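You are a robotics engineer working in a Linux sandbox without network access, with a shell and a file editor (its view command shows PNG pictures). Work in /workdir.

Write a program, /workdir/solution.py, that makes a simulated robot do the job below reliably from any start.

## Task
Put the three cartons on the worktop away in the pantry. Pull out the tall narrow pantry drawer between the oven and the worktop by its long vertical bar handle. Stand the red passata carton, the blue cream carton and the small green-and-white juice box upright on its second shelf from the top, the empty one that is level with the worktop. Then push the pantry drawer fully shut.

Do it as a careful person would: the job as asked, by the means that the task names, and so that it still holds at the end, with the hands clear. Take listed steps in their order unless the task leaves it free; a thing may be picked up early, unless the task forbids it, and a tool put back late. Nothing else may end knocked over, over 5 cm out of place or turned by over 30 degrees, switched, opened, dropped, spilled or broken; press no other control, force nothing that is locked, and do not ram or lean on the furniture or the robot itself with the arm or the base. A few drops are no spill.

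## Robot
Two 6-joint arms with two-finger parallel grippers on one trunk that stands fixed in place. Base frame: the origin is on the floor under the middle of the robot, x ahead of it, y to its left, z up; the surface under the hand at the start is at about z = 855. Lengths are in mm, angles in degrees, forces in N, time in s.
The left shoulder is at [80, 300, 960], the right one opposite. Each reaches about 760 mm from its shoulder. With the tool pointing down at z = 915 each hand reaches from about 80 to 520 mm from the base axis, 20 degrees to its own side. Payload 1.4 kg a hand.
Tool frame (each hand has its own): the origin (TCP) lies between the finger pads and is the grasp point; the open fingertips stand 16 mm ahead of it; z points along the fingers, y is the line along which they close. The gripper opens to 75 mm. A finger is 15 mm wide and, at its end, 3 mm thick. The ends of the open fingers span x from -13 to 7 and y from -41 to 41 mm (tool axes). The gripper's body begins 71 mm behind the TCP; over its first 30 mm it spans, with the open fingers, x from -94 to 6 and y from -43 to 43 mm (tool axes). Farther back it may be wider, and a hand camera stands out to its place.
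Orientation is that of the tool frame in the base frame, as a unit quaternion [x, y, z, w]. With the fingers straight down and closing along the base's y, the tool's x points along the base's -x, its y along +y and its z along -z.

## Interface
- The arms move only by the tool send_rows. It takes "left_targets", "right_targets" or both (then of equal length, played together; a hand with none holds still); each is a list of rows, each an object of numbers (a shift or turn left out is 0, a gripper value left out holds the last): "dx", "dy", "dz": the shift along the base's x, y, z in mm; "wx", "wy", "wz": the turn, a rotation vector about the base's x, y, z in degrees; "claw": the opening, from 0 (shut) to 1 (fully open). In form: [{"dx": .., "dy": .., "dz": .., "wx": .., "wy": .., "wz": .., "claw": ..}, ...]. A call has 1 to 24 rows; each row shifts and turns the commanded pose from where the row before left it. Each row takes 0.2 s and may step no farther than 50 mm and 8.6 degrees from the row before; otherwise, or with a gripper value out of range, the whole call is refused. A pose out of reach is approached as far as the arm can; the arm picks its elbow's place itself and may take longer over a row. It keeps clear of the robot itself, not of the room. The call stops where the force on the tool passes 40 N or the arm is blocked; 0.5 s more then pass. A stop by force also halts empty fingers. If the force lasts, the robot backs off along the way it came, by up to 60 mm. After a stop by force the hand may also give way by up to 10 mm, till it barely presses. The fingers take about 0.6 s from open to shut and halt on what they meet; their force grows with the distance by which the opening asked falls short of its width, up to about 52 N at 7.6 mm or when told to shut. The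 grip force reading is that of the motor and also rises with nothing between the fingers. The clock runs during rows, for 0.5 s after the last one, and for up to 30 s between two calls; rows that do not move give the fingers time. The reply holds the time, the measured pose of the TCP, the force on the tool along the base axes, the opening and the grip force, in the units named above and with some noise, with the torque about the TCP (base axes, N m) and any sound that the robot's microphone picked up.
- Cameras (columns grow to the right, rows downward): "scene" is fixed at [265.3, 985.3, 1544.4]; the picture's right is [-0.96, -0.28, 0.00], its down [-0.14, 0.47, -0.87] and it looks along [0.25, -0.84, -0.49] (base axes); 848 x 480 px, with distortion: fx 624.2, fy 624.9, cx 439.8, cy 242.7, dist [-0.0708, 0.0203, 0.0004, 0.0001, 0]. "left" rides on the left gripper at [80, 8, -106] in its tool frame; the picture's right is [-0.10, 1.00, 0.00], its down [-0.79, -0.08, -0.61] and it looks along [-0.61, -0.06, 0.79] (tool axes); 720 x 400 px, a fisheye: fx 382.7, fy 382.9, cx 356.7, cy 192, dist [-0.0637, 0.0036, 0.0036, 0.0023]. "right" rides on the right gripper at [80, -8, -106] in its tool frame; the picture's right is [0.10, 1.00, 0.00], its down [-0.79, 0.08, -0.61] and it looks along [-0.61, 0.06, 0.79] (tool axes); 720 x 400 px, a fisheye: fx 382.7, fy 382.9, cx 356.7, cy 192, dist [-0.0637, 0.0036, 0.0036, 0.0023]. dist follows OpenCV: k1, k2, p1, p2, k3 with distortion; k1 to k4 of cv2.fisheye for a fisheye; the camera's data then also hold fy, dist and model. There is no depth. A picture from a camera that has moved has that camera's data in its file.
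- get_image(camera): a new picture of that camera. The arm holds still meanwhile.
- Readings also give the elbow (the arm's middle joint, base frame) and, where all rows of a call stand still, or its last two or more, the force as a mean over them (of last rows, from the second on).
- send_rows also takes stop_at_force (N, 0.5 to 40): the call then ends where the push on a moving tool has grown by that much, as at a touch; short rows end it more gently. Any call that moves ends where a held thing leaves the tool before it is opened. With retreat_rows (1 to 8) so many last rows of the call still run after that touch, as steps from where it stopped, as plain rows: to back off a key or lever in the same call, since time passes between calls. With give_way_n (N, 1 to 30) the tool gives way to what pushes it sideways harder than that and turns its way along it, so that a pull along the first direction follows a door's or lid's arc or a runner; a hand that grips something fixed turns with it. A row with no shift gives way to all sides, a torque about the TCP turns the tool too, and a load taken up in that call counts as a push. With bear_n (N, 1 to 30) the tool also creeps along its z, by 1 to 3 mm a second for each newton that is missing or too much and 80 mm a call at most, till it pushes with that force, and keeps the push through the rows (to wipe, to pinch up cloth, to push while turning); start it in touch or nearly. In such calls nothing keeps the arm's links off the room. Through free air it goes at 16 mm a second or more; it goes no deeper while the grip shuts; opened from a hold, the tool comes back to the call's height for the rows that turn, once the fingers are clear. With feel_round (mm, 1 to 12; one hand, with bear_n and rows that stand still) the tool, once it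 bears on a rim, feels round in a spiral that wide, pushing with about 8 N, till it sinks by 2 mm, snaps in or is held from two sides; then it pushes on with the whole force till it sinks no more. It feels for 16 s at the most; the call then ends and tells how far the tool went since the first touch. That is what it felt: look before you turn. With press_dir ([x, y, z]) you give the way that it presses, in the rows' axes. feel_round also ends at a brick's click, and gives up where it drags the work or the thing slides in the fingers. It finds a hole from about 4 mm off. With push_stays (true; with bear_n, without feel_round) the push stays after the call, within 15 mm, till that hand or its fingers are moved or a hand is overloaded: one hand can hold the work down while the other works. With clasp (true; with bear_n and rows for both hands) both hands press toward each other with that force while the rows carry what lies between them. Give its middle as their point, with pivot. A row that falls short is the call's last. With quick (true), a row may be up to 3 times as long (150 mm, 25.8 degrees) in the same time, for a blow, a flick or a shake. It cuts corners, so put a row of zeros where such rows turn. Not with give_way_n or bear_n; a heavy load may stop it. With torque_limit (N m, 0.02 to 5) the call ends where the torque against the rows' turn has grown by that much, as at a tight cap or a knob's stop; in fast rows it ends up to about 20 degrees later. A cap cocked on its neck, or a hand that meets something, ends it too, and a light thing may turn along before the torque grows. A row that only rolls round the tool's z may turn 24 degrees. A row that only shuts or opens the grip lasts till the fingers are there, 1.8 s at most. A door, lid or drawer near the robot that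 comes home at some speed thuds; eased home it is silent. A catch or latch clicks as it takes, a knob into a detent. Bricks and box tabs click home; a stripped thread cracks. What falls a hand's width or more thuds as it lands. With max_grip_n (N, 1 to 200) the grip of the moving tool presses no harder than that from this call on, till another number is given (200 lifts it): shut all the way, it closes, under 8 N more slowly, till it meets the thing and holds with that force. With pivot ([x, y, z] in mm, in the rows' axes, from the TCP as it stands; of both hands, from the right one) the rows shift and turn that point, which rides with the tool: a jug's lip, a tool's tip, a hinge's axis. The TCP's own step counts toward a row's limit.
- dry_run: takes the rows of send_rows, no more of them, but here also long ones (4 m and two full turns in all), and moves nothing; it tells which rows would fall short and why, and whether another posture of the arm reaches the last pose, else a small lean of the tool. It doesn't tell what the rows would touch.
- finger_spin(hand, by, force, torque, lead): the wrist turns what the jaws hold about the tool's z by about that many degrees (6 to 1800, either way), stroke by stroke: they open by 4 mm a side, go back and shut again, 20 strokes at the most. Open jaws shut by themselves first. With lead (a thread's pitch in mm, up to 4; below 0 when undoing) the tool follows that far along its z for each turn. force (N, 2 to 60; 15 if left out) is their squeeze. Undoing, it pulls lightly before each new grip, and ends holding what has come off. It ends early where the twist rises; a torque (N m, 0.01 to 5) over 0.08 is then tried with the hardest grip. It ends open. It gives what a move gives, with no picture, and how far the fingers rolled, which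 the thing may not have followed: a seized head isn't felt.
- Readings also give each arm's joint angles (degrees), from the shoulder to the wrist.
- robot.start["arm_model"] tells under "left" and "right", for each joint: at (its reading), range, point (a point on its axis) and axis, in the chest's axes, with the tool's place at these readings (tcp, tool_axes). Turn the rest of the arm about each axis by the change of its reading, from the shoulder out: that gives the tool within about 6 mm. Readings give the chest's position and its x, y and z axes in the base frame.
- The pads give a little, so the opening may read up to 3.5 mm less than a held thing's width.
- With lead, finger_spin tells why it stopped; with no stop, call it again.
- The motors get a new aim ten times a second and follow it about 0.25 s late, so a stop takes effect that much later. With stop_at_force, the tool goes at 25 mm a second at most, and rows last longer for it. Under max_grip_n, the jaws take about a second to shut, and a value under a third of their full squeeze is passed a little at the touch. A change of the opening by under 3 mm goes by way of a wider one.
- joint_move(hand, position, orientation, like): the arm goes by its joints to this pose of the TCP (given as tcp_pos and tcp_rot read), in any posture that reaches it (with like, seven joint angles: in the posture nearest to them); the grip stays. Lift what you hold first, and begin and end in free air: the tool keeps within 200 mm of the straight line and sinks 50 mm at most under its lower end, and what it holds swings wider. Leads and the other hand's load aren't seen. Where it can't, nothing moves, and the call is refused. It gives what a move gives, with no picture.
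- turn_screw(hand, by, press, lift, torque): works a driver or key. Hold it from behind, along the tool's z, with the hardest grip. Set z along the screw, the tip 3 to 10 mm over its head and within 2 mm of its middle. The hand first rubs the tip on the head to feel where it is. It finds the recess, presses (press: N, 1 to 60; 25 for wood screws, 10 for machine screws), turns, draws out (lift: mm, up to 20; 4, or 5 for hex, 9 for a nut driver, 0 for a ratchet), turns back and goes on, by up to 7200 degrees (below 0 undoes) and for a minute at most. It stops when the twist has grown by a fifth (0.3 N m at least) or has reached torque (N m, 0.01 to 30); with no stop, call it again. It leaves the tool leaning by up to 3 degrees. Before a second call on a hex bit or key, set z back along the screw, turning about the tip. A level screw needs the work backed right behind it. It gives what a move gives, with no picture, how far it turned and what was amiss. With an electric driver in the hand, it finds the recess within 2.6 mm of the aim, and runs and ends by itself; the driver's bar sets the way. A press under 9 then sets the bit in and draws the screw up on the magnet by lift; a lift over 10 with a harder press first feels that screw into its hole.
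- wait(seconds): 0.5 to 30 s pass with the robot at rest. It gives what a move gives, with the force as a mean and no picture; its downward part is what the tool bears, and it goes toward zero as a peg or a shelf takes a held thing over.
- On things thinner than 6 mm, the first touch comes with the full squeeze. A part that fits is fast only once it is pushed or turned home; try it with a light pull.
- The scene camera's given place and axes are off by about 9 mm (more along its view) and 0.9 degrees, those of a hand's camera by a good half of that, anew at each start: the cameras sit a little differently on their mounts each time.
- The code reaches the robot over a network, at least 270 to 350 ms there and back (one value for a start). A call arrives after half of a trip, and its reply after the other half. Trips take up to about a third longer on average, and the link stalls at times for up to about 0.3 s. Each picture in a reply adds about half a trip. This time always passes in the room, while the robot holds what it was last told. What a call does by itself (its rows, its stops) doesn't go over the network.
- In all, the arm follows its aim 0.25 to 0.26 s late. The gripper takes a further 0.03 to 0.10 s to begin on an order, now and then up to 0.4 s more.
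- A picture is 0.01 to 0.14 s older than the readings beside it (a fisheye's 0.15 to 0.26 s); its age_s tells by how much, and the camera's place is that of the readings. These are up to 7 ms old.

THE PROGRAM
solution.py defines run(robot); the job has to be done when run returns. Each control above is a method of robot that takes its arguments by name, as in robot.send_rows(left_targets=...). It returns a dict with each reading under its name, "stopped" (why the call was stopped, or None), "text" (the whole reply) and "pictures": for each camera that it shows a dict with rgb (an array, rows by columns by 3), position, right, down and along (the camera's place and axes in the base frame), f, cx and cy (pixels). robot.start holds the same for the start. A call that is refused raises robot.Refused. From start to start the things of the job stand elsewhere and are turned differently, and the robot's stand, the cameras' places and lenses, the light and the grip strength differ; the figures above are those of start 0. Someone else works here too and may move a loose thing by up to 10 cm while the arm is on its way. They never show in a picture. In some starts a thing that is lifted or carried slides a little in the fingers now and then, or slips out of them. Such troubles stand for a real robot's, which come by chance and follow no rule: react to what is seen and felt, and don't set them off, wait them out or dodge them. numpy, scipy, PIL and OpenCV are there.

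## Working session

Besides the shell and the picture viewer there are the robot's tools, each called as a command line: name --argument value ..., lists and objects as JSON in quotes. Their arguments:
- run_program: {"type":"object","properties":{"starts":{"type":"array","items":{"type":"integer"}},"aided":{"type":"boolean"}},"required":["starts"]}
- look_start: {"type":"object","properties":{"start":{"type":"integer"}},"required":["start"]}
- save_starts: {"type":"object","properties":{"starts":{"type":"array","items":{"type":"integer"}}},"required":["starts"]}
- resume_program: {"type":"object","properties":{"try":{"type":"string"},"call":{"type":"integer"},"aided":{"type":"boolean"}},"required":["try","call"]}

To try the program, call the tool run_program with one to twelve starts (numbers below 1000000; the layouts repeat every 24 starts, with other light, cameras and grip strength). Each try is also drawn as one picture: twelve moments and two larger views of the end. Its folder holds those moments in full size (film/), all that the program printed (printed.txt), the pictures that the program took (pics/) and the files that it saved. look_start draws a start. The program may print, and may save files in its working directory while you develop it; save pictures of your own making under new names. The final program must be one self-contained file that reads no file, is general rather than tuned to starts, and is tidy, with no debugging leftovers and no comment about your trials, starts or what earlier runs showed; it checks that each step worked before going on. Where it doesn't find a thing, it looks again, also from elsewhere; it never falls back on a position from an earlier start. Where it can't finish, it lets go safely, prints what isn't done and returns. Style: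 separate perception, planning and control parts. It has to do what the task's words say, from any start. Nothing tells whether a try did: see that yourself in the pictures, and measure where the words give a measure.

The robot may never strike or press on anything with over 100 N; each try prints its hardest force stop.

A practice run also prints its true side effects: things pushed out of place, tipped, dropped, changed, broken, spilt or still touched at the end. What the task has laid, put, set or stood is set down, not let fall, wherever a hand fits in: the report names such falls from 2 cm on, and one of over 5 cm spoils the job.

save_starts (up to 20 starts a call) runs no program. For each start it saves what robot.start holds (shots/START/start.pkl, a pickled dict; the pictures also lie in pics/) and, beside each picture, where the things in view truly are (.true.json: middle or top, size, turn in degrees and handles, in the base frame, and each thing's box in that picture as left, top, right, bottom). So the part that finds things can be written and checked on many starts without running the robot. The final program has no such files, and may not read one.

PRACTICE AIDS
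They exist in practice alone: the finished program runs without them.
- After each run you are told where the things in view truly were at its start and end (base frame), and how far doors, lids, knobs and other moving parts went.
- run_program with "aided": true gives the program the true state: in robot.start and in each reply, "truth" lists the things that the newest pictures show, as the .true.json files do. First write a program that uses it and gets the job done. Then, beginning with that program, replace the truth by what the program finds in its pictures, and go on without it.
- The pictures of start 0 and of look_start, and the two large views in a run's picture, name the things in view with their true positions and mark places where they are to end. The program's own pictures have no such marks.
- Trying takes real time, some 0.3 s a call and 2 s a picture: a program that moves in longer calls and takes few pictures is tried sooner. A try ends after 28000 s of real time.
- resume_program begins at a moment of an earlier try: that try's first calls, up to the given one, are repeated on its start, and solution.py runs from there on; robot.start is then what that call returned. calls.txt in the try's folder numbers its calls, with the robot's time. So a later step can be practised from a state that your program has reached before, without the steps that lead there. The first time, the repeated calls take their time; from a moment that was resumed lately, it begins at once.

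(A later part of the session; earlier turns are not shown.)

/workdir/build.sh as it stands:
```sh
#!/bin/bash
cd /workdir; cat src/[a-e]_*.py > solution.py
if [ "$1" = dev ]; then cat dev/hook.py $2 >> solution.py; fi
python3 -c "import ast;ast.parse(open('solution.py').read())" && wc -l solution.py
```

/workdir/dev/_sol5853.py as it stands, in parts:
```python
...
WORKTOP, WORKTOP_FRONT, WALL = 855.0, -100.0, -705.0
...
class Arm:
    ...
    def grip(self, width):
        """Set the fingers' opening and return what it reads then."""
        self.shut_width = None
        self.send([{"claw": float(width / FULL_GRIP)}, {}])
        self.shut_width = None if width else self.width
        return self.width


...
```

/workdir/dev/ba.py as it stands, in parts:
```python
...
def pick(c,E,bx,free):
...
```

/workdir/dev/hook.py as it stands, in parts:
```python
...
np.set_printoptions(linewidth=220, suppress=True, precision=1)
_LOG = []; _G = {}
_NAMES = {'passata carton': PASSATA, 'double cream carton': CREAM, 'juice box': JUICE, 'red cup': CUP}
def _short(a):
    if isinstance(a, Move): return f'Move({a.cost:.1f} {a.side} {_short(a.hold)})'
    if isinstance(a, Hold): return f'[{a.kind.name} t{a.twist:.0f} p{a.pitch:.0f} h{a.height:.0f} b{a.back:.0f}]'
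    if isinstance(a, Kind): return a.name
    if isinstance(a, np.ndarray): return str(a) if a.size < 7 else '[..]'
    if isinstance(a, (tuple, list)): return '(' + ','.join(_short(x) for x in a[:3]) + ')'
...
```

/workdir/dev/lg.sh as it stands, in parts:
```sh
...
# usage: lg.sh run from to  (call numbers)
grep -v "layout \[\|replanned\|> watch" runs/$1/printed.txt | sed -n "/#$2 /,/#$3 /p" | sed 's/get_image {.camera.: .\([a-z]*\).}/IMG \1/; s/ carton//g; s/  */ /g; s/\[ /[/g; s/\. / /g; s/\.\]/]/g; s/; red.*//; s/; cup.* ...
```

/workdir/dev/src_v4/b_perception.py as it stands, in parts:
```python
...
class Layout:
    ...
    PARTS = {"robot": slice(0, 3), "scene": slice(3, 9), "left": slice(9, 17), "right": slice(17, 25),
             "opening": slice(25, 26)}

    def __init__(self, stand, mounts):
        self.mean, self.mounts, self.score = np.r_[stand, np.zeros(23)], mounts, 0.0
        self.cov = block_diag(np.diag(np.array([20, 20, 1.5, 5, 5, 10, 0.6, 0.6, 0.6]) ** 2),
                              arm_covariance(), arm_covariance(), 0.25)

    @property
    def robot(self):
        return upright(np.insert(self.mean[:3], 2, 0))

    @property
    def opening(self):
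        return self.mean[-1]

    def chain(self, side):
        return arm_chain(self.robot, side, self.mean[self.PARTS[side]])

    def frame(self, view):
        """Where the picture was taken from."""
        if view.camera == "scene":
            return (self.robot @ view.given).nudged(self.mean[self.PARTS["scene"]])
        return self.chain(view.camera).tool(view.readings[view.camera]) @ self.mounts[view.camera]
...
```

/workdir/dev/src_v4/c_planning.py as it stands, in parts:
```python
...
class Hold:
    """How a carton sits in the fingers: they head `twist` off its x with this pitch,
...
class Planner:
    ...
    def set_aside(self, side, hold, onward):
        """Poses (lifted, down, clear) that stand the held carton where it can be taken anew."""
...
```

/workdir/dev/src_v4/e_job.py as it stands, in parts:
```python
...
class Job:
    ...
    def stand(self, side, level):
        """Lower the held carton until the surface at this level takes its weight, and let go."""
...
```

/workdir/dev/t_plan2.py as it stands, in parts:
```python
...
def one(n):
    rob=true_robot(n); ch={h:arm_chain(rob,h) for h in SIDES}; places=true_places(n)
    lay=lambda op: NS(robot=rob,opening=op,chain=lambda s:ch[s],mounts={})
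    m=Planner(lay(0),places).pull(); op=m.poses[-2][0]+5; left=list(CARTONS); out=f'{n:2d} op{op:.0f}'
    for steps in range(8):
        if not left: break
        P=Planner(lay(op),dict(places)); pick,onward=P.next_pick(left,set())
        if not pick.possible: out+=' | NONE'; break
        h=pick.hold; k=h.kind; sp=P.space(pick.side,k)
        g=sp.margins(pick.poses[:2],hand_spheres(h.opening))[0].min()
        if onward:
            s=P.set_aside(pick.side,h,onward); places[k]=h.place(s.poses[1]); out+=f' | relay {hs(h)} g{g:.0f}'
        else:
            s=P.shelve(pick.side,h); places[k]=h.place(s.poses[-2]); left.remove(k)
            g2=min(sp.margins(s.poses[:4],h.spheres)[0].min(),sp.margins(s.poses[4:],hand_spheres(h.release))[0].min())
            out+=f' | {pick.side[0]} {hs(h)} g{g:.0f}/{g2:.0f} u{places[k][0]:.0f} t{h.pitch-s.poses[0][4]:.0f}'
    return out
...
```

```bash
cd /workdir && for i in $(seq 55); do [ -f /tmp/bash_jobs.1000/b08e426f4650/rc ] && break; sleep 10; done; cat /tmp/bash_jobs.1000/b08e426f4650/stdout /tmp/bash_jobs.1000/b08e426f4650/stderr
```

```text
 0 op426 | l jui p8 m36 g18/15 u285 t0 | relay cre p32 m36 g54 | l cre p8 m36 g46/16 u30 t12 | relay pas p10 LID g15 | l pas p8 m36 g45/16 u165 t12
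 1 op429 | r cre p21 m36 g17/18 u270 t12 | relay pas p56 m25 g46 | r jui p26 m36 g23/14 u165 t12 | r pas p21 m25 g36/5 u75 t12
 2 op426 | l pas p8 m36 g48/16 u30 t12 | relay jui p32 m36 g40 | l jui p15 m36 g46/19 u120 t12 | relay cre p32 m36 g54 | l cre p15 m47 g45/19 u225 t12
 3 op425 | r cre p15 m25 g21/18 u165 t12 | r jui p15 m25 g50/18 u270 t12 | r pas p15 m25 g21/18 u75 t12
 4 op426 | relay jui p32 m36 g45 | l jui p15 m25 g46/22 u15 t24 | relay cre p32 m36 g51 | l cre p8 m36 g46/16 u105 t12 | relay pas p21 m36 g25 | l pas p8 m36 g43/16 u210 t12
 5 op429 | r pas p26 m47 g47/14 u285 t12 | r jui p26 m25 g36/14 u195 t12 | r cre p26 m25 g49/12 u45 t12
 6 op426 | relay jui p42 m36 g52 | l jui p8 m25 g45/21 u15 t12 | relay cre p32 m36 g54 | l cre p8 m36 g44/16 u105 t12 | relay pas p26 m36 g38 | l pas p8 m36 g43/16 u210 t12
 7 op425 | r jui p15 m25 g58/18 u165 t12 | r cre p15 m25 g23/18 u255 t12 | r pas p15 m25 g21/18 u90 t12
 8 op375 | r jui p26 m36 g29/18 u30 t12 | r cre p21 m25 g12/18 u225 t12 | r pas p21 m47 g14/8 u120 t0
 9 op429 | r jui p26 m25 g34/16 u285 t12 | r cre p26 m36 g38/11 u30 t12 | r pas p21 m36 g25/8 u195 t12
10 op400 | r jui p26 m36 g29/18 u30 t12 | r cre p26 m57 g17/11 u120 t0 | r pas p21 m47 g14/8 u255 t0
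11 op425 | r cre p21 m36 g25/18 u45 t24 | r pas p21 m36 g25/17 u270 t12 | r jui p26 m36 g50/18 u150 t12
12 op325 | r pas p26 m57 g17/9 u30 t0 | r jui p26 m36 g23/6 u105 t0 | r cre p26 m57 g17/11 u180 t0
13 op425 | r cre p21 m36 g22/18 u45 t24 | r jui p21 m25 g21/18 u270 t24 | r pas p21 m36 g25/17 u150 t12
14 op325 | r jui p26 m25 g34/16 u30 t12 | r cre p26 m57 g17/8 u105 t0 | r pas p26 m57 g17/9 u180 t0
15 op426 | relay cre p26 m36 g38 | l cre p8 m36 g41/16 u30 t12 | relay pas p26 m36 g31 | l pas p8 m36 g41/18 u135 t12 | relay jui p32 m36 g39 | l jui p15 m36 g46/19 u225 t12
16 op429 | r jui p26 m36 g23/17 u285 t12 | r cre p26 m36 g38/11 u210 t12 | relay pas p25 LID g14 | r pas p15 m47 g15/10 u90 t0
17 op426 | l jui p15 m25 g46/22 u15 t24 | l pas p8 m36 g47/16 u105 t12 | relay cre p32 m36 g54 | l cre p15 m47 g45/19 u225 t12
18 op429 | r jui p26 m36 g35/18 u285 t12 | r cre p26 m57 g17/11 u195 t0 | r pas p26 m57 g17/9 u30 t0
19 op426 | relay jui p32 m36 g34 | l jui p8 m25 g37/21 u15 t12 | relay pas p26 m36 g38 | l pas p8 m36 g43/16 u105 t12 | relay cre p15 m25 g21 | l cre p8 m36 g41/17 u210 t12
20 op425 | l pas p8 m36 g43/20 u30 t12 | r jui p15 m25 g25/22 u150 t12 | r cre p15 m25 g21/18 u240 t12
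21 op425 | r jui p8 m25 g25/22 u165 t12 | r cre p15 m25 g17/18 u255 t12 | relay pas p25 LID g55 | r pas p8 m36 g41/18 u75 t12
22 op429 | r jui p26 m36 g23/16 u285 t12 | r cre p26 m47 g27/17 u195 t12 | r pas p21 m57 g23/12 u90 t0
23 op425 | r jui p21 m25 g21/18 u165 t12 | r pas p15 m25 g21/18 u255 t12 | relay cre p-4 LID g12 | r cre p8 m36 g53/18 u60 t12

real	15m50.641s
user	29m10.328s
sys	1m2.170s
```

```bash
cd /workdir && python3 - <<'EOF'
import re
p='src/c_planning.py'; s=open(p).read()
s=s.replace('''    @property
    def rise(self):
''','''    @property
    def secure(self):
        """Whether enough of the carton stands above the fingers to carry it."""
        return self.by_lid or self.height < self.kind.height - 14

    @property
    def rise(self):
''')
open(p,'w').write(s)
p='src/e_job.py'; s=open(p).read()
s=s.replace('''        if onward:
            self.set_aside(pick.side, onward)
''','''        if not self.held[pick.side].secure:
            print(f"The {pick.hold.kind.name} has slid in the fingers and is set down for a new grip.")
            self.stand(pick.side, WORKTOP)
        elif onward:
            self.set_aside(pick.side, onward)
''')
open(p,'w').write(s)
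p='dev/hook.py'; s=open(p).read()
s=s.replace('''_LOG = []; _G = {}
''','''_LOG = []; _G = {}
import builtins as _bi
_TRACE = open('trace.txt', 'w')
def print(*a):
    _bi.print(*a, file=_TRACE, flush=True)
    if str(a[0]).startswith(('Trouble', 'The ', 'Not done', 'Traceback', 'CPU')): _bi.print(*a)
''')
open(p,'w').write(s)
s=open('dev/lg.sh').read().replace('runs/$1/printed.txt','$(ls runs/$1/trace.txt 2>/dev/null || echo runs/$1/printed.txt)')
open('dev/lg.sh','w').write(s)
EOF
sed -n 1,380p src/b_perception.py
```

```text
# ======================================================================================================
# Perception
# ======================================================================================================

DARK_LINE, ROD, BRIGHT_LINE, ANY_STEP = 2, 3, 4, 0
ARM_DRIFT = np.array([0.15, 0.15, 0.2, 0.25, 0.25, 0.25, 0.01, 0.01])  # degrees from one picture to the next


def reading_frame(reply, side):
    return Frame(reply[f"{side}_tcp_pos"], Rotation.from_quat(reply[f"{side}_tcp_rot"]).as_matrix())


def arm_chain(robot, side, errors=np.zeros(8)):
    """An arm whose joints stand off their readings by errors[:6] and whose base leans by errors[6:]."""
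    return Chain(robot @ Frame((60, 300 * SIDES[side], 960), spin(0, errors[6]) @ spin(1, errors[7])), errors[:6])


class View:
    """One picture with its lens. `given` is the camera's frame as the robot tells it, `readings` the joints'."""

    def __init__(self, camera, picture, readings):
        left, _, right = np.linalg.svd(np.array([picture["right"], picture["down"], picture["along"]]).T)
        self.camera, self.given = camera, Frame(picture["position"], left @ right)
        self.focal, self.centre = np.array([picture["f"], picture["fy"]]), np.array([picture["cx"], picture["cy"]])
        self.distortion, self.fisheye = np.array(picture["dist"], float), picture["model"] == "fisheye"
        self.rgb = np.asarray(picture["rgb"], np.float32)
        self.grey = self.rgb.mean(2)
        self.free = np.ones(self.grey.shape, np.float32)
        self.readings = readings

    def pixels(self, points):
        """Where points in the camera's frame show; far outside the picture for those that cannot."""
        k, z = self.distortion, points[..., 2]
        if self.fisheye:
            r = np.hypot(points[..., 0], points[..., 1]) + 1e-9
            angle = np.arctan2(r, z)
            xy = points[..., :2] * (angle * np.polyval([*k[::-1], 1], angle ** 2) / r)[..., None]
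            unseen = angle > 1.3
        else:
            xy = points[..., :2] / np.maximum(z, 1)[..., None]
            r2 = (xy ** 2).sum(-1, keepdims=True)
            shear = k[[3, 2]]
            xy = xy * (np.polyval([k[4], k[1], k[0], 1], r2) + 2 * (xy @ shear)[..., None]) + shear * r2
            unseen = (r2[..., 0] > 3) | (z < 1)
        return np.where(unseen[..., None], -1e4, xy * self.focal + self.centre)

    def rays(self, pixels):
        matrix = np.array([[self.focal[0], 0, self.centre[0]], [0, self.focal[1], self.centre[1]], [0, 0, 1]])
        undistort = cv2.fisheye.undistortPoints if self.fisheye else cv2.undistortPoints
        xy = undistort(np.asarray(pixels, float).reshape(-1, 1, 2), matrix, self.distortion)[:, 0]
        return unit(np.c_[xy, np.ones(len(xy))])

    def outline(self, points):
        """A mask of the pixels within the hull of these points of the camera's frame."""
        mask = np.zeros(self.grey.shape, np.uint8)
        pixels = self.pixels(points)
        pixels = pixels[pixels[:, 0] > -5e3].astype(np.int32)
        if len(pixels) > 2:
            cv2.fillConvexPoly(mask, cv2.convexHull(pixels), 1)
        return cv2.dilate(mask, np.ones((9, 9), np.uint8)).astype(bool)

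    def mask_hand(self, mount, width):
        """Leave out the pixels that show the gripper itself or lie outside the lens's circle."""
        finger = np.array([(-1, -1, 16), (12, -1, 17), (-16, -1, -5), (-37, -1, -38), (-60, -1, -70),
                           (12, 18, -52), (12, 24, -68), (9, 15, -85)]) + [0, width / 2, 0]
        rows, columns = np.indices(self.grey.shape)
        hidden = np.hypot(columns - self.centre[0], rows - self.centre[1]) > 370
        for part in (finger, finger * [1, -1, 1], grid([7.6], np.linspace(-60, 60, 7), (-64, -110))):
            hidden |= self.outline(mount.into(part))
        self.free = (~hidden).astype(np.float32)

    @cached_property
    def balanced(self):
        return self.rgb / np.median((self.rgb[::4, ::4] + 1) / (self.grey[::4, ::4, None] + 1), (0, 1))

    @cached_property
    def colours(self):
        """For each pixel, from 0 to 1, how clearly it is red, green, blue and yellow."""
        r, g, b = np.moveaxis(self.balanced, -1, 0)
        leads = stack((r - np.maximum(g, b) - 3) / (r + 8), (g - np.maximum(r, b) - 2) / (g + 8),
                      (b - np.maximum(r, g) - 3) / (b + 8), (np.minimum(r, g) - b - 3) / (np.maximum(r, g) + 8))
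        return np.clip((leads - (0.25, 0.03, 0.1, 0.3)) / (0.2, 0.13, 0.16, 0.17), 0, 1).astype(np.float32)

    @cached_property
    def inked(self):
        """The view with a grey picture in which coloured ink of any hue is darker than its surroundings."""
        low, high = self.balanced.min(2), self.balanced.max(2)
        return changed(self, grey=np.maximum(low - 0.2 * (high - low), 0).astype(np.float32))


def changed(thing, **values):
    thing = copy.copy(thing)
    vars(thing).update(values)
    return thing


def sample(image, pixels):
    """The image's values at these pixels, 0 outside."""
    count = pixels.size // 2
    rows = np.zeros((count // 256 + 1, 256, 2), np.float32)
    rows.reshape(-1, 2)[:count] = pixels.reshape(-1, 2)
    values = cv2.remap(image, rows, None, cv2.INTER_LINEAR).reshape(-1, *image.shape[2:])
    return values[:count].reshape(pixels.shape[:-1] + image.shape[2:])


def free_path(eye, directions, blocks):
    """How far each ray goes before it enters one of the blocks."""
    reach = np.full(len(directions), 1e4)
    for row in blocks:
        R = spin(2, row[6])
        half, start = row[3:6] + 0.85 * row[7] - 2, (eye - row[:3]) @ R
        inverse = 1 / (R.T @ directions.T + 1e-9)
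        middle, span = -np.atleast_2d(start).T * inverse, half[:, None] * np.abs(inverse)
        enter, leave = (middle - span).max(0), (middle + span).min(0)
        reach = np.where((enter > 0) & (enter < leave), np.minimum(reach, enter), reach)
    return reach


# ---- straight edges: where the kitchen, the cameras and the hands are

def kitchen_edges(opening, eye):
    """Rows (one end, other end, darker side or 0, sort, whether it moves with the drawer) as seen from eye."""
    rows = []

    def edge(u, v, z, look, moves=False, faces=()):
        ends = np.array([np.broadcast_to(span, 2) for span in (u, v, z)], float).T + [opening * moves, 0, 0]
        if not faces or any(np.dot(eye - ends[0], face) > 0 for face in faces):
            rows.append([*ends.ravel(), *((0, 0, 0, look) if np.isscalar(look) else (*look, 1)), moves])

    front, side, top = PANTRY_FRONT, PANTRY_SIDE, 1468.8
    edge(0, 0, (240, 1390), ROD, True)
    edge(front, -768.6, (875, 1444), (0, 1, 0))
    edge(front, (-768, -146), 875.1, (0, 0, 1))
    edge(-48.5, -230.8, (973, 1260), (0, 1, 0))
    edge(-48.5, (-669, -231), 972.5, (0, 0, -1))
    edge(front, -773, (143, 875), DARK_LINE)
    edge(front, (-750, -150), 746, DARK_LINE)
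    edge(-48.2, (-1050, side), top, (1, 0, -1))
    edge((-631, -50), side, top, (0, 1, -1))
    edge(-631.6, side, (860, top), (1, 0, 0))
    edge((-631, -100), 172, WORKTOP, (0, -1, 1))
    edge(WORKTOP_FRONT, (172, 1400), WORKTOP, (1, 0, -1))
    edge(WORKTOP_FRONT, (196, 1400), 826.3, (1, 0, 1))
    edge(WALL, (172, 1400), WORKTOP, DARK_LINE)
    edge(-104.3, 196, (143, 800), (0, -1, 0))
    for z in (384, 677):
        edge(-104.3, (196, 1080), z, DARK_LINE)
    if eye[1] < 150:
        edge(front, side, (880, 1440), (-1, -1, 0))
    if opening < 40:
        edge(front, 145.3, (143, 1444), (0, 1, 0), True)
        edge(front, (-145, 145), 1443.8, (0, 0, 1), True)
        edge(front, -145.9, (875, 1444), (0, -1, 0))
        edge(front, -147.7, (143, 875), DARK_LINE)
        edge(front, (-1050, -150), 143, (0, 0, -1))
        return np.array(rows)
    edge(front, 147, (200, 1440), ANY_STEP, True, [(1, 0, 0), (0, 1, 0)])
    edge(-66, 147, (200, 1440), ANY_STEP, True, [(-1, 0, 0), (0, 1, 0)])
    edge(-66, -147, (200, 1440), ANY_STEP, True, [(-1, 0, 0), (0, -1, 0)])
    edge(front, 147.4, (200, 1440), ANY_STEP, False, [(1, 0, 0), (0, -1, 0)])
    for sign in (1, -1):
        for z, up in ((562, 1), (839.6, -1), (SHELF, 1), (1119, -1), (1130, 1)):
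            edge((-45, opening - 85), 128 * sign, z, ANY_STEP, False, [(0, sign, 0), (0, 0, up)])
        for z in (RAIL_HEIGHT, RAIL_HEIGHT + 280):
            edge((-45, opening - 85), RAIL_SIDE * sign, z, BRIGHT_LINE)
    return np.array(rows)


def finger_edges(side):
    """The outline of the open fingers as their own camera sees it, in the tool frame."""
    rows, half = [], FULL_GRIP / 2
    for sign in (1, -1):
        inner = [(x, sign * (half - 1.1), z) for x, z in ((-1.2, 12), (-15.7, -5), (-26.4, -22), (-36.9, -38))]
        outer = [(11.9, sign * (half + y), z) for y, z in ((-1.6, 14), (4.4, -18.4), (18.3, -51.8))]
        for line, dark in ((inner, sign), (outer, -sign)):
            rows += [[*a, *b, 0, dark, 0, 1, 0] for a, b in zip(line, line[1:])]
    sign = SIDES[side]
    rows.append([7.6, 6 * sign, -64, 7.6, 26 * sign, -64, 0, 0, -1, 1, 0])
    rows.append([7.7, -2 * sign, -74, 7.7, -22 * sign, -74, 0, 0, -1, 1, 0])
    return np.array(rows)


class EdgeMarks:
    """Points every few pixels along the visible parts of a model's edges."""

    def __init__(self, view, frame, edges, blocks=(), spacing=9):
        points = np.linspace(edges[:, :3], edges[:, 3:6], 240, axis=1)[:, 3:-3]
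        pixels = view.pixels(frame.into(points))
        run = np.minimum(np.linalg.norm(np.diff(pixels, axis=1, prepend=pixels[:, :1]), axis=2), 50).cumsum(1)
        chosen = (np.diff(run // spacing, axis=1, prepend=0) > 0) & (sample(view.free, pixels) > 0.99)
        to_eye = points[chosen] - frame.p
        chosen[chosen] = free_path(frame.p, unit(to_eye), blocks) > np.linalg.norm(to_eye, axis=1) - 10
        edges = edges[np.nonzero(chosen)[0]]
        self.view, self.points, self.pixels, self.moves = view, points[chosen], pixels[chosen], edges[:, 10:]
        direction = unit(edges[:, 3:6] - edges[:, :3])
        self.along = unit(view.pixels(frame.into(self.points + direction)) - self.pixels)
        self.across = self.along[:, ::-1] * [-1, 1]
        self.sort = np.where(edges[:, 9] == 1, np.sign(self.offsets(frame, edges[:, 6:9])), edges[:, 9])
        rim = unit(np.cross(direction, self.points - frame.p)) * BAR_RADIUS
        self.half_width = np.abs(self.offsets(frame, rim)) * (self.sort == ROD)

    def offsets(self, frame, shift=0.0):
        """How far the marks move across their edges with the camera at this frame."""
        return ((self.view.pixels(frame.into(self.points + shift)) - self.pixels) * self.across).sum(1)

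    def peaks(self, reach):
        """For each mark, in half pixels from -reach to reach, where the picture has an edge of its sort."""
        pad = int(self.half_width.max()) + 3
        steps = np.arange(-reach - pad, reach + pad + 1.0)
        at = self.pixels[:, None] + steps[:, None] * self.across[:, None]
        rows = [sample(self.view.grey, at + k * self.along[:, None]) for k in (-3, -1.5, 0, 1.5, 3)]
        grey = np.mean(rows, 0)
        slope, curve = gaussian_filter1d(grey, 0.9, order=1), 1.5 * gaussian_filter1d(grey, 1.1, order=2)
        askew = gaussian_filter1d(np.abs(rows[4] + rows[3] - rows[1] - rows[0]) / 9, 1)
        sort = self.sort[:, None]
        strength = np.select([np.abs(sort) == 1, sort == DARK_LINE, sort == BRIGHT_LINE],
                             [-sort * slope, curve, -curve], np.abs(slope))
        strength = np.maximum(strength - 0.7 * askew, 0) / (gaussian_filter1d(grey, 3) + 25)
        strength *= gaussian_filter1d(sample(self.view.free, at), 1) > 0.99
        for i in np.flatnonzero(self.sort == ROD):
            flanks = [np.interp(steps + sign * self.half_width[i], steps, strength[i]) for sign in (1, -1)]
            strength[i] = np.sqrt(flanks[0] * flanks[1])
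        a, b, c = strength[:, :-2], strength[:, 1:-1], strength[:, 2:]
        mark, step = np.nonzero((b > a) & (b >= c) & (b > 0.008) & (np.abs(steps[1:-1]) < reach - 1))
        a, b, c = a[mark, step], b[mark, step], c[mark, step]
        where = 2 * (steps[step + 1] + 0.5 * (a - c) / (a - 2 * b + c) + reach)
        weight, low = b * b / (b * b + 0.03 ** 2), where.astype(int)
        table = np.zeros((len(self.pixels), 4 * reach + 2))
        np.add.at(table, (mark, low), weight * (1 - where + low))
        np.add.at(table, (mark, low + 1), weight * (where - low))
        return table


def align(peaks, slopes, start, tries, noise):
    """Find the standard normal x that best lays marks, moved by slopes @ (x - start), on their peaks.
    Returns x, its information matrix, a score and each mark's support."""
    reach = peaks.shape[1] // 4
    places, marks, size = np.arange(peaks.shape[1]) / 2 - reach, np.arange(len(peaks)), len(start)

    def blurred(table, width):
        return gaussian_filter1d(table, 2 * width, mode="constant") * 2 * width * np.sqrt(2 * np.pi)

    def lookup(table, xs):
        return table[marks, np.clip(np.round(2 * ((xs - start) @ slopes.T + reach)).astype(int), 0, len(places) - 1)]

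    def scores(table, xs):
        return (np.log1p(np.minimum(lookup(table, xs), 1) / 0.3) - 0.35).sum(1) - (xs ** 2).sum(1)

    xs, widths = start[None], [1.5, 1.0]
    if tries:
        xs = np.vstack([xs, np.random.default_rng(0).normal(size=(tries, size))])
        xs = xs[np.argsort(-scores(blurred(peaks, max(2, reach / 10)), xs))[:30]]
        widths = [w for w in (6, 4, 3, 2) if w <= max(2, reach / 8)] + widths
    for width in widths:
        mass, moment = blurred(peaks, width), blurred(peaks * places, width)
        for _ in range(4):
            support = lookup(mass, xs)
            target = lookup(moment, xs) / (support + 1e-6) + slopes @ start
            weight = support / (support + 0.3) / noise ** 2
            information = (slopes.T * weight[:, None]) @ slopes + np.eye(size)
            xs = np.linalg.solve(information, ((weight * target) @ slopes)[..., None])[..., 0]
    score = scores(mass, xs)
    best = np.argmax(score)
    return xs[best], information[best], score[best], support[best]


@dataclass
class EdgeFit:
    """Parameters with their covariance, a score, and the share of the marks that lie on an edge."""
    mean: np.ndarray
    cov: np.ndarray
    score: float = 0.0
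    found: float = 0.0


def fit_edges(mean, cov, marks_at, shifts_of, noise, peaks_of=EdgeMarks.peaks, tries=3000):
    """Improve a Gaussian estimate of parameters by a picture's edges. marks_at(p) gives the marks for the
    parameters p, and shifts_of(marks, p, q) how far those move across their edges if p becomes q."""
    root, x, fit = np.linalg.cholesky(cov), np.zeros(len(mean)), EdgeFit(mean, cov)
    for tries in (tries, 0, 0):
        marks = marks_at(fit.mean)
        if len(marks.points) < 12:
            return EdgeFit(mean, cov)
        slopes = np.transpose([50 * shifts_of(marks, fit.mean, fit.mean + 0.02 * step) for step in root.T])
        reach = int(np.clip(3 * np.percentile(np.linalg.norm(slopes, axis=1), 80), 10, 64)) if tries else 8
        x, information, score, support = align(peaks_of(marks, reach), slopes, x, tries, noise)
        fit = EdgeFit(mean + root @ x, root @ np.linalg.solve(information, root.T), score, np.mean(support > 0.2))
    return fit


def fit_mount(side, mount, views):
    """Correct a hand camera's frame in the tool frame by the fingers that it sees."""
    whole = changed(views[0], free=np.ones_like(views[0].free))

    def peaks_of(marks, reach):
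        return np.mean([changed(marks, view=changed(whole, grey=view.grey)).peaks(reach) for view in views], 0)

    fit = fit_edges(np.zeros(6), np.diag(np.array([3, 3, 6, 0.3, 0.3, 0.3]) ** 2),
                    lambda p: EdgeMarks(whole, mount.nudged(p), finger_edges(side)),
                    lambda marks, p, q: marks.offsets(mount.nudged(q)), 1.0, peaks_of)
    return mount.nudged(fit.mean)


def arm_covariance():
    """An arm's base leans a little. Its joints are off by a few degrees, which mostly cancel at the fingertips."""
    chain, spread = Chain(), np.diag(np.array([1.2, 2.5, 2.5, 3.0, 2.5, 2.5]) ** 2)
    middle = np.array([0, 27, 93, 60, 0, 0])
    slopes = (chain.tool(middle + np.eye(6)).p - chain.tool(middle).p).T
    return block_diag(np.linalg.inv(np.linalg.inv(spread) + slopes.T @ slopes / 14 ** 2), 0.25 ** 2, 0.8 ** 2)


class Layout:
    """A Gaussian estimate of where the robot stands in the kitchen, how the scene camera and the arms
    differ from what is told of them, and how far the pantry is open."""
    PARTS = {"robot": slice(0, 3), "scene": slice(3, 9), "left": slice(9, 17), "right": slice(17, 25),
             "opening": slice(25, 26)}

    def __init__(self, stand, mounts):
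        self.mean, self.mounts, self.score = np.r_[stand, np.zeros(23)], mounts, 0.0
        self.cov = block_diag(np.diag(np.array([20, 20, 1.5, 5, 5, 10, 0.6, 0.6, 0.6]) ** 2),
                              arm_covariance(), arm_covariance(), 0.25)

    @property
    def robot(self):
        return upright(np.insert(self.mean[:3], 2, 0))

    @property
    def opening(self):
        return self.mean[-1]

    def chain(self, side):
        return arm_chain(self.robot, side, self.mean[self.PARTS[side]])

    def frame(self, view):
        """Where the picture was taken from."""
        if view.camera == "scene":
            return (self.robot @ view.given).nudged(self.mean[self.PARTS["scene"]])
        return self.chain(view.camera).tool(view.readings[view.camera]) @ self.mounts[view.camera]

    def loosened(self, part, spread):
        extra = np.zeros(len(self.mean))
        extra[self.PARTS[part]] = np.square(spread)
        return changed(self, cov=self.cov + np.diag(extra))

    def opened(self, opening, spread):
        return changed(self, mean=np.r_[self.mean[:-1], opening], cov=block_diag(self.cov[:-1, :-1], spread ** 2))

    def screens(self, view):
        """What may hide something from this camera, apart from loose things."""
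        blocks = fixed_blocks() + pantry_blocks(max(self.opening, 0.0)) + trunk_blocks(self.robot)
        for side, readings in view.readings.items():
            if side != view.camera:
                blocks += self.chain(side).blocks(readings)
        return blocks

    def fitted(self, view, things=()):
        """The estimate improved by the kitchen's edges in the picture, if enough of them are found."""
        def marks_at(mean):
            layout = changed(self, mean=mean)
            frame = layout.frame(view)
            return EdgeMarks(view, frame, kitchen_edges(layout.opening, frame.p), layout.screens(view) + list(things))

        def shifts_of(marks, old, new):
            return marks.offsets(changed(self, mean=new).frame(view), marks.moves * [new[-1] - old[-1], 0, 0])

        prior = self if view.camera == "scene" else self.loosened(view.camera, ARM_DRIFT)
        fit = fit_edges(prior.mean, prior.cov, marks_at, shifts_of, 2.5)
        if view.camera != "scene" and fit.found < 0.8:
            wider = fit_edges(prior.mean, self.loosened(view.camera, 4 * ARM_DRIFT).cov, marks_at, shifts_of, 2.5)
            fit = wider if wider.score > fit.score + 15 else fit
        return changed(self, mean=fit.mean, cov=fit.cov, score=self.score + fit.score) if fit.found > 0.3 else prior

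    def calibrated(self, views):
        """Fit all pictures. Each gets a turn to go first, so that one false match cannot mislead the rest."""
        results = [reduce(Layout.fitted, views[first:] + views[:first], self) for first in range(len(views))]
        return max(results, key=lambda layout: layout.score)


def kitchen_yaws(view):
    """Ways in which the robot may face, from the directions of level lines in the picture."""
```

```bash
cd /workdir && sed -n 381,740p src/b_perception.py
```

```text
    lines = cv2.createLineSegmentDetector().detect(view.grey.astype(np.uint8))[0][:, 0]
    ends = [view.rays(lines[:, i:i + 2]) @ view.given.R.T for i in (0, 2)]
    normal = unit(np.cross(*ends))
    length = np.linalg.norm(lines[:, :2] - lines[:, 2:], axis=1)
    level = (np.abs(normal[:, 2]) > 0.15) & (np.abs(normal[:, 2]) < 0.97) & (length > 20)
    angles = np.degrees(np.arctan2(normal[level, 1], normal[level, 0])) % 90
    votes = gaussian_filter1d(np.histogram(angles, 180, (0, 90), weights=length[level])[0], 2, mode="wrap")
    tops = np.flatnonzero((votes > np.roll(votes, 1)) & (votes >= np.roll(votes, -1)))
    tops = tops[np.argsort(-votes[tops])[:3]] / 2 + 0.25
    return [yaw for top in tops for yaw in -top - np.arange(0, 360, 90) if -215 < yaw < -55]


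def find_kitchen(view, mounts):
    """Layouts that fit the scene picture, the best first."""
    grey = np.log(cv2.GaussianBlur(view.grey, (0, 0), 1) + 25)
    dx, dy = cv2.Sobel(grey, -1, 1, 0) / 8, cv2.Sobel(grey, -1, 0, 1) / 8
    strength, facing = np.minimum(np.hypot(dx, dy) / 0.04, 1), np.degrees(np.arctan2(dy, dx))
    maps = []
    for angle in np.arange(0, 360, 15):
        lines = cv2.blur(strength * (np.abs(wrap(facing - angle)) < 15), (3, 3))
        maps.append(cv2.GaussianBlur(cv2.dilate(lines, np.ones((11, 11), np.uint8)), (0, 0), 3))
    maps, guesses = np.array(maps), []
    for yaw in kitchen_yaws(view):
        stands = grid(np.arange(100, 900, 14), np.arange(-300, 1000, 14), [0], [yaw])
        camera = upright(stands) @ view.given
        edges = kitchen_edges(0, np.array([500, 500, 1500]))
        points = np.linspace(edges[:, :3], edges[:, 3:6], 14, axis=1)[:, 1:-1].reshape(-1, 3)
        edges = np.repeat(edges, 12, 0)
        pixels = view.pixels(camera.into(points))
        along = view.pixels(camera.into(points + (edges[:, 3:6] - edges[:, :3]) / 13)) - pixels
        darker = view.pixels(camera.into(points + edges[:, 6:9])) - pixels
        flip = along[..., 0] * darker[..., 1] > along[..., 1] * darker[..., 0]
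        bins = np.round(np.degrees(np.arctan2(along[..., 1], along[..., 0])) / 15 + 6 + 12 * flip).astype(int) % 24
        inside = ((pixels > 0) & (pixels < np.array(grey.shape[::-1]) - 1)).all(-1)
        column, row = np.moveaxis(pixels * inside[..., None], -1, 0).astype(int)
        weight = inside * np.minimum(np.linalg.norm(along, axis=-1), 40)
        score = ((maps[bins, row, column] - 0.15) * weight).sum(1)
        for _ in range(5):
            best = np.argmax(score)
            guesses.append((score[best], stands[best, [0, 1, 3]]))
            score[np.linalg.norm(stands - stands[best], axis=1) < 45] = -np.inf
    guesses.sort(key=lambda guess: -guess[0])
    layouts = [Layout(stand, mounts).fitted(view) for _, stand in guesses[:12]]
    return sorted(layouts, key=lambda layout: -layout.score)


# ---- coloured patches: where the cartons are

RED, GREEN, BLUE, YELLOW = np.eye(4)
LABELS = {CREAM: (22, 89.5, 114), JUICE: (18, 77, 98.5)}
# The colours of the body and the lid, and the prints on the long faces as (half width, low, high, colour).
LOOKS = {CUP: (RED, RED, []),
         PASSATA: (RED, RED, [(32, 76, 89, 0.5 * RED + 0.2 * YELLOW), (22, 108, 115, 0.6 * RED)]),
         CREAM: (BLUE, BLUE, [(*LABELS[CREAM], 0.05 * BLUE), (13, 54, 81, 0.45 * BLUE), (16, 12, 42, 0.7 * RED)]),
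         JUICE: (0.7 * GREEN, YELLOW,
                 [(*LABELS[JUICE], 0.1 * GREEN), (18, 57, 65, 0.3 * GREEN), (12, 14, 40, 0.6 * RED)])}


@cache
def colour_patches(kind, size):
    """Rows (centre, normal, area, colour) that tile the coloured parts of a thing's surface."""
    rows, (body, lid, prints) = [], LOOKS[kind]
    half_x, half_y, height = kind.half_x, kind.half_y, kind.height

    def cells(low, high):
        borders = np.linspace(low, high, int(np.ceil((high - low) / size)) + 1)
        return (borders[1:] + borders[:-1]) / 2, borders[1] - borders[0]

    def cone(low, high, radius_low, radius):
        (arcs, arc), (zs, rise), (xs, dx) = cells(0, 2 * np.pi * radius), cells(low, high), cells(-radius, radius)
        for angle, z in grid(arcs / radius, zs):
            r, out = np.interp(z, (low, high), (radius_low, radius)), np.array([np.cos(angle), np.sin(angle)])
            rows.append([*(r * out), z, *out, 0, arc * rise * r / radius, *lid])
        rows.extend([x, y, high, 0, 0, 1, dx * dx, *lid] for x, y in grid(xs, xs) if np.hypot(x, y) < radius)

    if kind is CUP:
        cone(0, height, 27, half_x)
        return np.array(rows)
    cone(height + 5, height + LID_HEIGHT, LID_RADIUS, LID_RADIUS)
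    (xs, dx), (ys, dy), (zs, dz) = cells(-half_x, half_x), cells(-half_y, half_y), cells(0, height)
    rows.extend([x, y, height, 0, 0, 1, dx * dy, *(0.8 * body + 0.15 * lid)]
                for x, y in grid(xs, ys) if np.hypot(x, y) > 18)
    for sign in (1, -1):
        for x, z in grid(xs, zs):
            colour = next((ink for half, low, high, ink in prints if abs(x) < half and low < z < high), body)
            rows.append([x, sign * half_y, z, 0, sign, 0, dx * dz, *colour])
        band, rise = cells(height - 0.9 * half_y, height)
        end = [(y, z, dy * rise, body) for y, z in grid(ys, band)
               if height - z < max(0.47 * half_y, 0.9 * (half_y - abs(y)))]
        end += [(y, z, 2 * dz, 0.5 * body) for y, z in grid((1 - half_y, half_y - 1), zs[zs < band[0]])]
        rows.extend([sign * half_x, y, z, sign, 0, 0, area, *colour] for y, z, area, colour in end)
    return np.array(rows)


def carton_edges(kind, frame, eye):
    """The outline of a carton's ink, in rows like the kitchen's edges, as seen from eye."""
    rows, top = [], kind.height + 1

    def line(face, points, ink_inside):
        """Points (right, up) run anticlockwise on the face."""
        for a, b in itertools.pairwise(np.array(points, float)):
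            ends, inward = face.out(np.array([(*a, 0), (*b, 0)])), unit(np.array([a[1] - b[1], b[0] - a[0], 0]))
            rows.append([*ends.ravel(), *(face.R @ inward * (1 if ink_inside else -1)), 1, 0])

    sizes = [(kind.half_x, kind.half_y), (kind.half_y, kind.half_x)] * 2
    faces = [frame @ Frame(R=spin(2, 90 * i)) @ Frame((depth, 0, 0), np.eye(3)[[2, 0, 1]])
             for i, (depth, _) in enumerate(sizes)]
    facing = [unit(face.into(eye[None])[0] - [0, top / 2, 0])[2] for face in faces]
    from_above = frame.into(eye[None])[0, 2] > top
    for i, (face, (_, half)) in enumerate(zip(faces, sizes)):
        if (facing[i] > 0) != from_above:
            line(face, [(half, top), (-half, top)], True)
        if facing[i] <= 0:
            continue
        line(face, [(-half, 0), (half, 0)], True)
        if facing[(i + 1) % 4] <= 0:
            line(face, [(half + 0.5, 0), (half + 0.5, top)], True)
        if facing[i - 1] <= 0:
            line(face, [(-half - 0.5, top), (-half - 0.5, 0)], True)
        if facing[i] > 0.15 and i % 2 == 0:
            x, z, flap = half - 2, top - 0.5 * half, 0.45 * half
            line(face, [(x, 2), (x, z), (flap, z), (0, z - flap), (-flap, z), (-x, z), (-x, 2), (x, 2)], False)
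        elif facing[i] > 0.15 and kind in LABELS:
            x, low, high = LABELS[kind]
            line(face, [(x, low), (x, high), (-x, high), (-x, low), (x, low)], False)
    return np.array(rows).reshape(-1, 11)


def corners(kind):
    body = grid((-kind.half_x, kind.half_x), (-kind.half_y, kind.half_y), (0, kind.height))
    lid = grid((-LID_RADIUS, LID_RADIUS), (-LID_RADIUS, LID_RADIUS), [kind.height + LID_HEIGHT])
    return body if kind is CUP else np.r_[body, lid]


@dataclass
class Sighting:
    """A fit of a thing: its place with covariance, the pixels it explains, the share of its colour that was
    found where it should be, the share of it that was not hidden, and the share of its outline found."""
    place: np.ndarray
    cov: np.ndarray
    pixels: float = 0.0
    match: float = 0.0
    shown: float = 0.0
    outline: float = 0.0

    @property
    def usable(self):
        return (self.match > 0.3 or self.match + self.outline > 1.05) and self.shown > 0.2 and self.pixels > 60

    @property
    def good(self):
        return self.usable and (self.match + self.outline > 1.15 or self.match > 0.85)

    @property
    def sure(self):
        return self.good and self.shown > 0.85

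    @property
    def merit(self):
        return self.pixels * (0.5 + self.outline) * (0.5 + self.shown)

    def confirms(self, place):
        return place is not None and self.good and np.linalg.norm(self.place[:2] - place[:2]) < 10


class Finder:
    """Lays models of things on one picture: roughly by their colours, then closely by their outlines."""

    def __init__(self, view, frame, screens):
        self.view, self.frame, self.screens = view, frame, screens
        height, width = view.grey.shape
        pixels = grid(np.arange(0, height, 4) + 1.5, np.arange(0, width, 4) + 1.5)[:, ::-1]
        depth = free_path(frame.p, view.rays(pixels) @ frame.R.T, screens).reshape(height // 4, width // 4)
        self.depth = view.free * cv2.resize(depth.astype(np.float32), (width, height), None, 0, 0, cv2.INTER_NEAREST)

    def without(self, kind, place, alike=False):
        """A finder that leaves out a thing at this place and what it hides; if it looks `alike` the thing
        that is sought, also whatever may stand in front of it."""
        points = self.frame.into(upright(place).out(corners(kind)))
        reach = 0.0 if alike else float(np.linalg.norm(points, axis=1).min() - 30)
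        depth = np.where(self.view.outline(points), np.minimum(self.depth, reach), self.depth)
        return changed(self, depth=depth, screens=self.screens + thing_blocks(kind, place))

    def compare(self, kind, frames, colours, size):
        """For each frame: the pixels explained, those in sight that could be, and those if nothing were hidden."""
        patches = colour_patches(kind, size)
        local = self.frame.inverse() @ frames
        points, own = local.out(patches[:, :3]), patches[:, 7:]
        distance = np.linalg.norm(points, axis=-1)
        facing = np.maximum(-(points * (patches[:, 3:6] @ np.swapaxes(local.R, -1, -2))).sum(-1), 0)
        area = patches[:, 6] * facing / distance ** 3 * self.view.focal.prod()
        pixels = self.view.pixels(points)
        shown = area * (sample(self.depth, pixels) > distance - 25)
        full = (own ** 2).sum(1)
        agreement = 2 * np.einsum("...pc,pc->...p", sample(colours, pixels), own) - full
        return (shown * agreement).sum(-1), shown @ full, area @ full

    def by_colour(self, kind, frames_of, guess, spread):
        """Search within about `spread` of the guess for the parameters x at which frames_of(x) fits best."""
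        rng = np.random.default_rng(0)
        scale = self.view.focal[0] / np.linalg.norm(frames_of(guess).p + [0, 0, 60] - self.frame.p)
        size = 4 if scale > 1.2 else 6
        colours = cv2.GaussianBlur(self.view.colours, (0, 0), max(0.6, 0.35 * size * scale))
        whole = max(self.compare(kind, frames_of(guess[None]), colours, size)[2][0], 1.0)
        mean, cov = guess, np.diag(np.square(spread))
        for _ in range(6):
            xs = np.vstack([mean, rng.multivariate_normal(mean, cov, 70)])
            score = 100 * self.compare(kind, frames_of(xs), colours, size)[0] / whole
            best = xs[np.argsort((((xs - guess) / spread) ** 2).sum(1) / 2 - score)[:12]]
            cov = 0.75 * (best - mean).T @ (best - mean) / len(best) + 0.25 * cov
            mean = best[:6].mean(0)
        return mean

    def by_outline(self, kind, frames_of, starts, cov):
        """The best fit of the outline within `cov` of any of the starts; the first start if there is none."""
        def marks_at(x):
            edges = carton_edges(kind, frames_of(x), self.frame.p)
            return EdgeMarks(self.view.inked, self.frame, edges, self.screens, spacing=5)

        def shifts_of(marks, old, new):
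            return marks.offsets(frames_of(old) @ frames_of(new).inverse() @ self.frame)

        fits = [fit_edges(start, cov, marks_at, shifts_of, 2.5, tries=600) for start in starts if kind is not CUP]
        fit = max((fit for fit in fits if fit.found > 0.45), key=lambda fit: fit.score, default=EdgeFit(starts[0], cov))
        found, shown, whole = np.ravel(self.compare(kind, frames_of(fit.mean[None]), self.view.colours, 3))
        return Sighting(fit.mean.copy(), fit.cov, found, found / (shown + 1), shown / (whole + 1), fit.found)

    def standing(self, kind, guess):
        """Fit a thing that stands near the guessed place. Its distance is the more in doubt the flatter
        the view is and the more of it is hidden."""
        rough = self.by_colour(kind, upright, guess, np.array([12, 12, 1, 15]))
        ray = rough[:3] + [0, 0, 50] - self.frame.p
        distance = np.linalg.norm(ray)
        along = np.r_[unit(ray[:2]), 0, 0] * min(0.1 * distance, (4 + distance / 200) * distance / abs(ray[2]))
        across = 3 + distance / 300
        cov = np.outer(along, along) + np.diag(np.array([across, across, 1 + distance / 250, 10]) ** 2)
        seen = self.by_outline(kind, upright, [rough, guess, rough + [0, 0, 0, 14], rough - [0, 0, 0, 14]], cov)
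        camera_error, hidden = 1.5 + distance / 200, max(0.0, 0.92 - seen.shown)
        along = np.r_[unit(ray[:2]), 0, 0] * 40 * hidden
        errors = np.array([camera_error, camera_error, 0, np.hypot(2, 700 / distance) + 50 * hidden])
        seen.cov = seen.cov + np.outer(along, along) + np.diag(errors ** 2)
        seen.place[2] = guess[2]
        return seen

    def gripped(self, hold, tool):
        """The hold, corrected by the outline of the carton on which the fingers have just shut."""
        def frames_of(x):
            twist, pitch, height, back, aside = np.moveaxis(x, -1, 0)
            carton = replace(hold, twist=twist, pitch=pitch, height=height, back=back).carton()
            return tool @ Frame(stack(0, aside, 0)) @ carton

        start = np.array([hold.twist, hold.pitch, hold.height, hold.back, 0])
        spread = np.array([5 if hold.by_lid else 1.5, 0.7, 1.5, 4, 1.5])
        return replace(hold, back=self.by_outline(hold.kind, frames_of, [start], np.diag(spread ** 2)).place[3])

    def lacks(self, kind, place):
        """Whether the thing would show plainly at this place, but does not."""
        found, shown, whole = np.ravel(self.compare(kind, upright(place[None]), self.view.colours, 4))
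        return shown > max(200, 0.6 * whole) and found < -0.5 * shown

    def search(self, kind, known=None):
        """The best fit of a thing at its known place, else anywhere on the same surface, or None."""
        colour = (self.view.colours @ LOOKS[kind][0]).astype(np.float32) * (self.depth > 0)
        colour = cv2.dilate(colour, np.ones((7, 7), np.uint8))
        spots, spine = spots_for(known), grid([0], [0], np.arange(15, kind.height + 10, 12))
        spots = spots[(sample(colour, self.view.pixels(self.frame.into(spots[:, None] + spine))) > 0.5).any(1)]
        if not len(spots):
            return None
        sightings = [] if known is None else [self.standing(kind, known)]
        if sightings and sightings[0].confirms(known):
            return sightings[0]
        yaws = [0] if kind is CUP else np.arange(0, 180, 22.5)
        places = np.c_[np.repeat(spots, len(yaws), 0), np.tile(yaws, len(spots))]
        score = self.compare(kind, upright(places), cv2.GaussianBlur(self.view.colours, (0, 0), 2), 12)[0]
        while len(sightings) < 4 and score.max() > max([20] + [0.4 * seen.pixels for seen in sightings]):
            guess = places[np.argmax(score)]
            sightings.append(self.standing(kind, guess))
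            score[(np.linalg.norm(places[:, :2] - guess[:2], axis=1) < 40)
                  & (np.abs(wrap(places[:, 3] - guess[3], 180)) < 30)] = -np.inf
        return max((seen for seen in sightings if seen.usable), key=lambda seen: seen.merit, default=None)


def spots_for(place):
    """Where a thing may stand that was last known at this place, or never seen."""
    if place is not None and on_shelf(place):
        return grid(place[0] + np.arange(-96, 97, 12), np.arange(-96, 97, 12), [SHELF])
    return grid(np.arange(WALL + 20, WORKTOP_FRONT, 12), np.arange(185, 960, 12), [WORKTOP])


def find_things(finder, kinds, known):
    """Sightings of these things. Red shows on the cup, the passata and the others' prints, so the blue and
    the green carton go first, and then the red thing that is still in its place or explains more."""
    sightings = {}
    for group in ([CREAM], [JUICE], [PASSATA, CUP], [PASSATA, CUP]):
        rest, sought = finder, [kind for kind in group if kind in kinds and kind not in sightings]
        for kind, place in (known | {kind: seen.place for kind, seen in sightings.items()}).items():
            rest = rest if kind in sought else rest.without(kind, place, alike=kind in group)
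        found = {kind: seen for kind in sought if (seen := rest.search(kind, known.get(kind)))}
        if found:
            kind = max(found, key=lambda kind: (found[kind].confirms(known.get(kind)), found[kind].pixels))
            sightings[kind] = found[kind]
    return sightings


class HeldFace:
    """Follows a carton in the fingers by the print on the face that it turns to the hand's camera."""
    SLIDES = np.arange(-10, 61)

    def __init__(self, finder, mount, hold):
        kind, eye = hold.kind, (hold.carton().inverse() @ mount).p
        sizes = np.array([(kind.half_x, kind.half_y), (kind.half_y, kind.half_x)] * 2)
        turns = spin(2, np.arange(0, 360, 90))
        face = np.argmax(turns[:, :, 0] @ eye - sizes[:, 0])
        (depth, half), heights = sizes[face], np.arange(-self.SLIDES[-1], kind.height - self.SLIDES[0])
        self.points = stack(depth, np.arange(-half - 1, half + 2), heights[:, None]) @ turns[face].T
        self.mount, self.first = mount, hold
        self.print, self.shown = (rows[self.SLIDES[-1]:self.SLIDES[0]] for rows in self.flattened(finder, hold))

    def flattened(self, finder, hold):
        """The print's contrast in the plane of the face, a pixel to a millimetre, and where it is in sight."""
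        points = self.mount.into(hold.carton().out(self.points))
        pixels = finder.view.pixels(points)
        shown = (sample(finder.depth, pixels) > np.linalg.norm(points, axis=-1) - 10).astype(np.float32)
        shade = np.log(sample(finder.view.inked.grey, pixels) + 10) * shown
        fine, coarse = (cv2.GaussianBlur(shade, (0, 0), blur) / (cv2.GaussianBlur(shown, (0, 0), blur) + 1e-6)
                        for blur in (1.2, 7))
        return np.tanh(4 * (fine - coarse)) * shown, shown

    def follow(self, finder, last):
        """The hold that the picture shows, with a leaning to the last, and how well it matches, from 0 to 1."""
        def overlaps(now, first):
            return cv2.matchTemplate(now, first, cv2.TM_CCORR)[::-1, 0]

        best, match, heights = last, 0.0, self.first.height + self.SLIDES
        for pitches, backs in ((np.arange(-24, 25, 4), np.arange(-16, 25, 4)), (np.arange(-3, 4), np.arange(-3, 4))):
            for pitch, back in grid(best.pitch + pitches, best.back + backs):
                contrast, shown = self.flattened(finder, replace(self.first, pitch=pitch, back=back))
                power = overlaps(contrast ** 2, self.shown) * overlaps(shown, self.print ** 2)
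                share = overlaps(shown, self.shown) / (self.shown.sum() + 1)
                matches = overlaps(contrast, self.print) / np.sqrt(np.abs(power) + 1) * np.clip(2 * share, 0, 1)
                matches -= np.hypot(pitch - last.pitch, (back - last.back) / 2) / 200
                if matches.max() > match:
                    best, match = replace(last, pitch=pitch, back=back, height=heights[matches.argmax()]), matches.max()
        return best, match


def merged(old, new, drift):
    """What two sightings tell together of a thing that may have drifted so far, or None if they disagree."""
    change = new.place - old.place
    change[3] = wrap(change[3], 180)
    loose = old.cov + np.diag(np.array([1, 1, 1, 0.7]) * drift) ** 2
    weight = np.linalg.inv(loose + new.cov)
    if change @ weight @ change > 16:
        return None
    return replace(new, place=old.place + loose @ weight @ change * [1, 1, 0, 1], cov=loose @ weight @ new.cov)
```

```bash
cd /workdir && cp -r src dev/src_v5 && ./build.sh dev
```

```text
2228 solution.py
```

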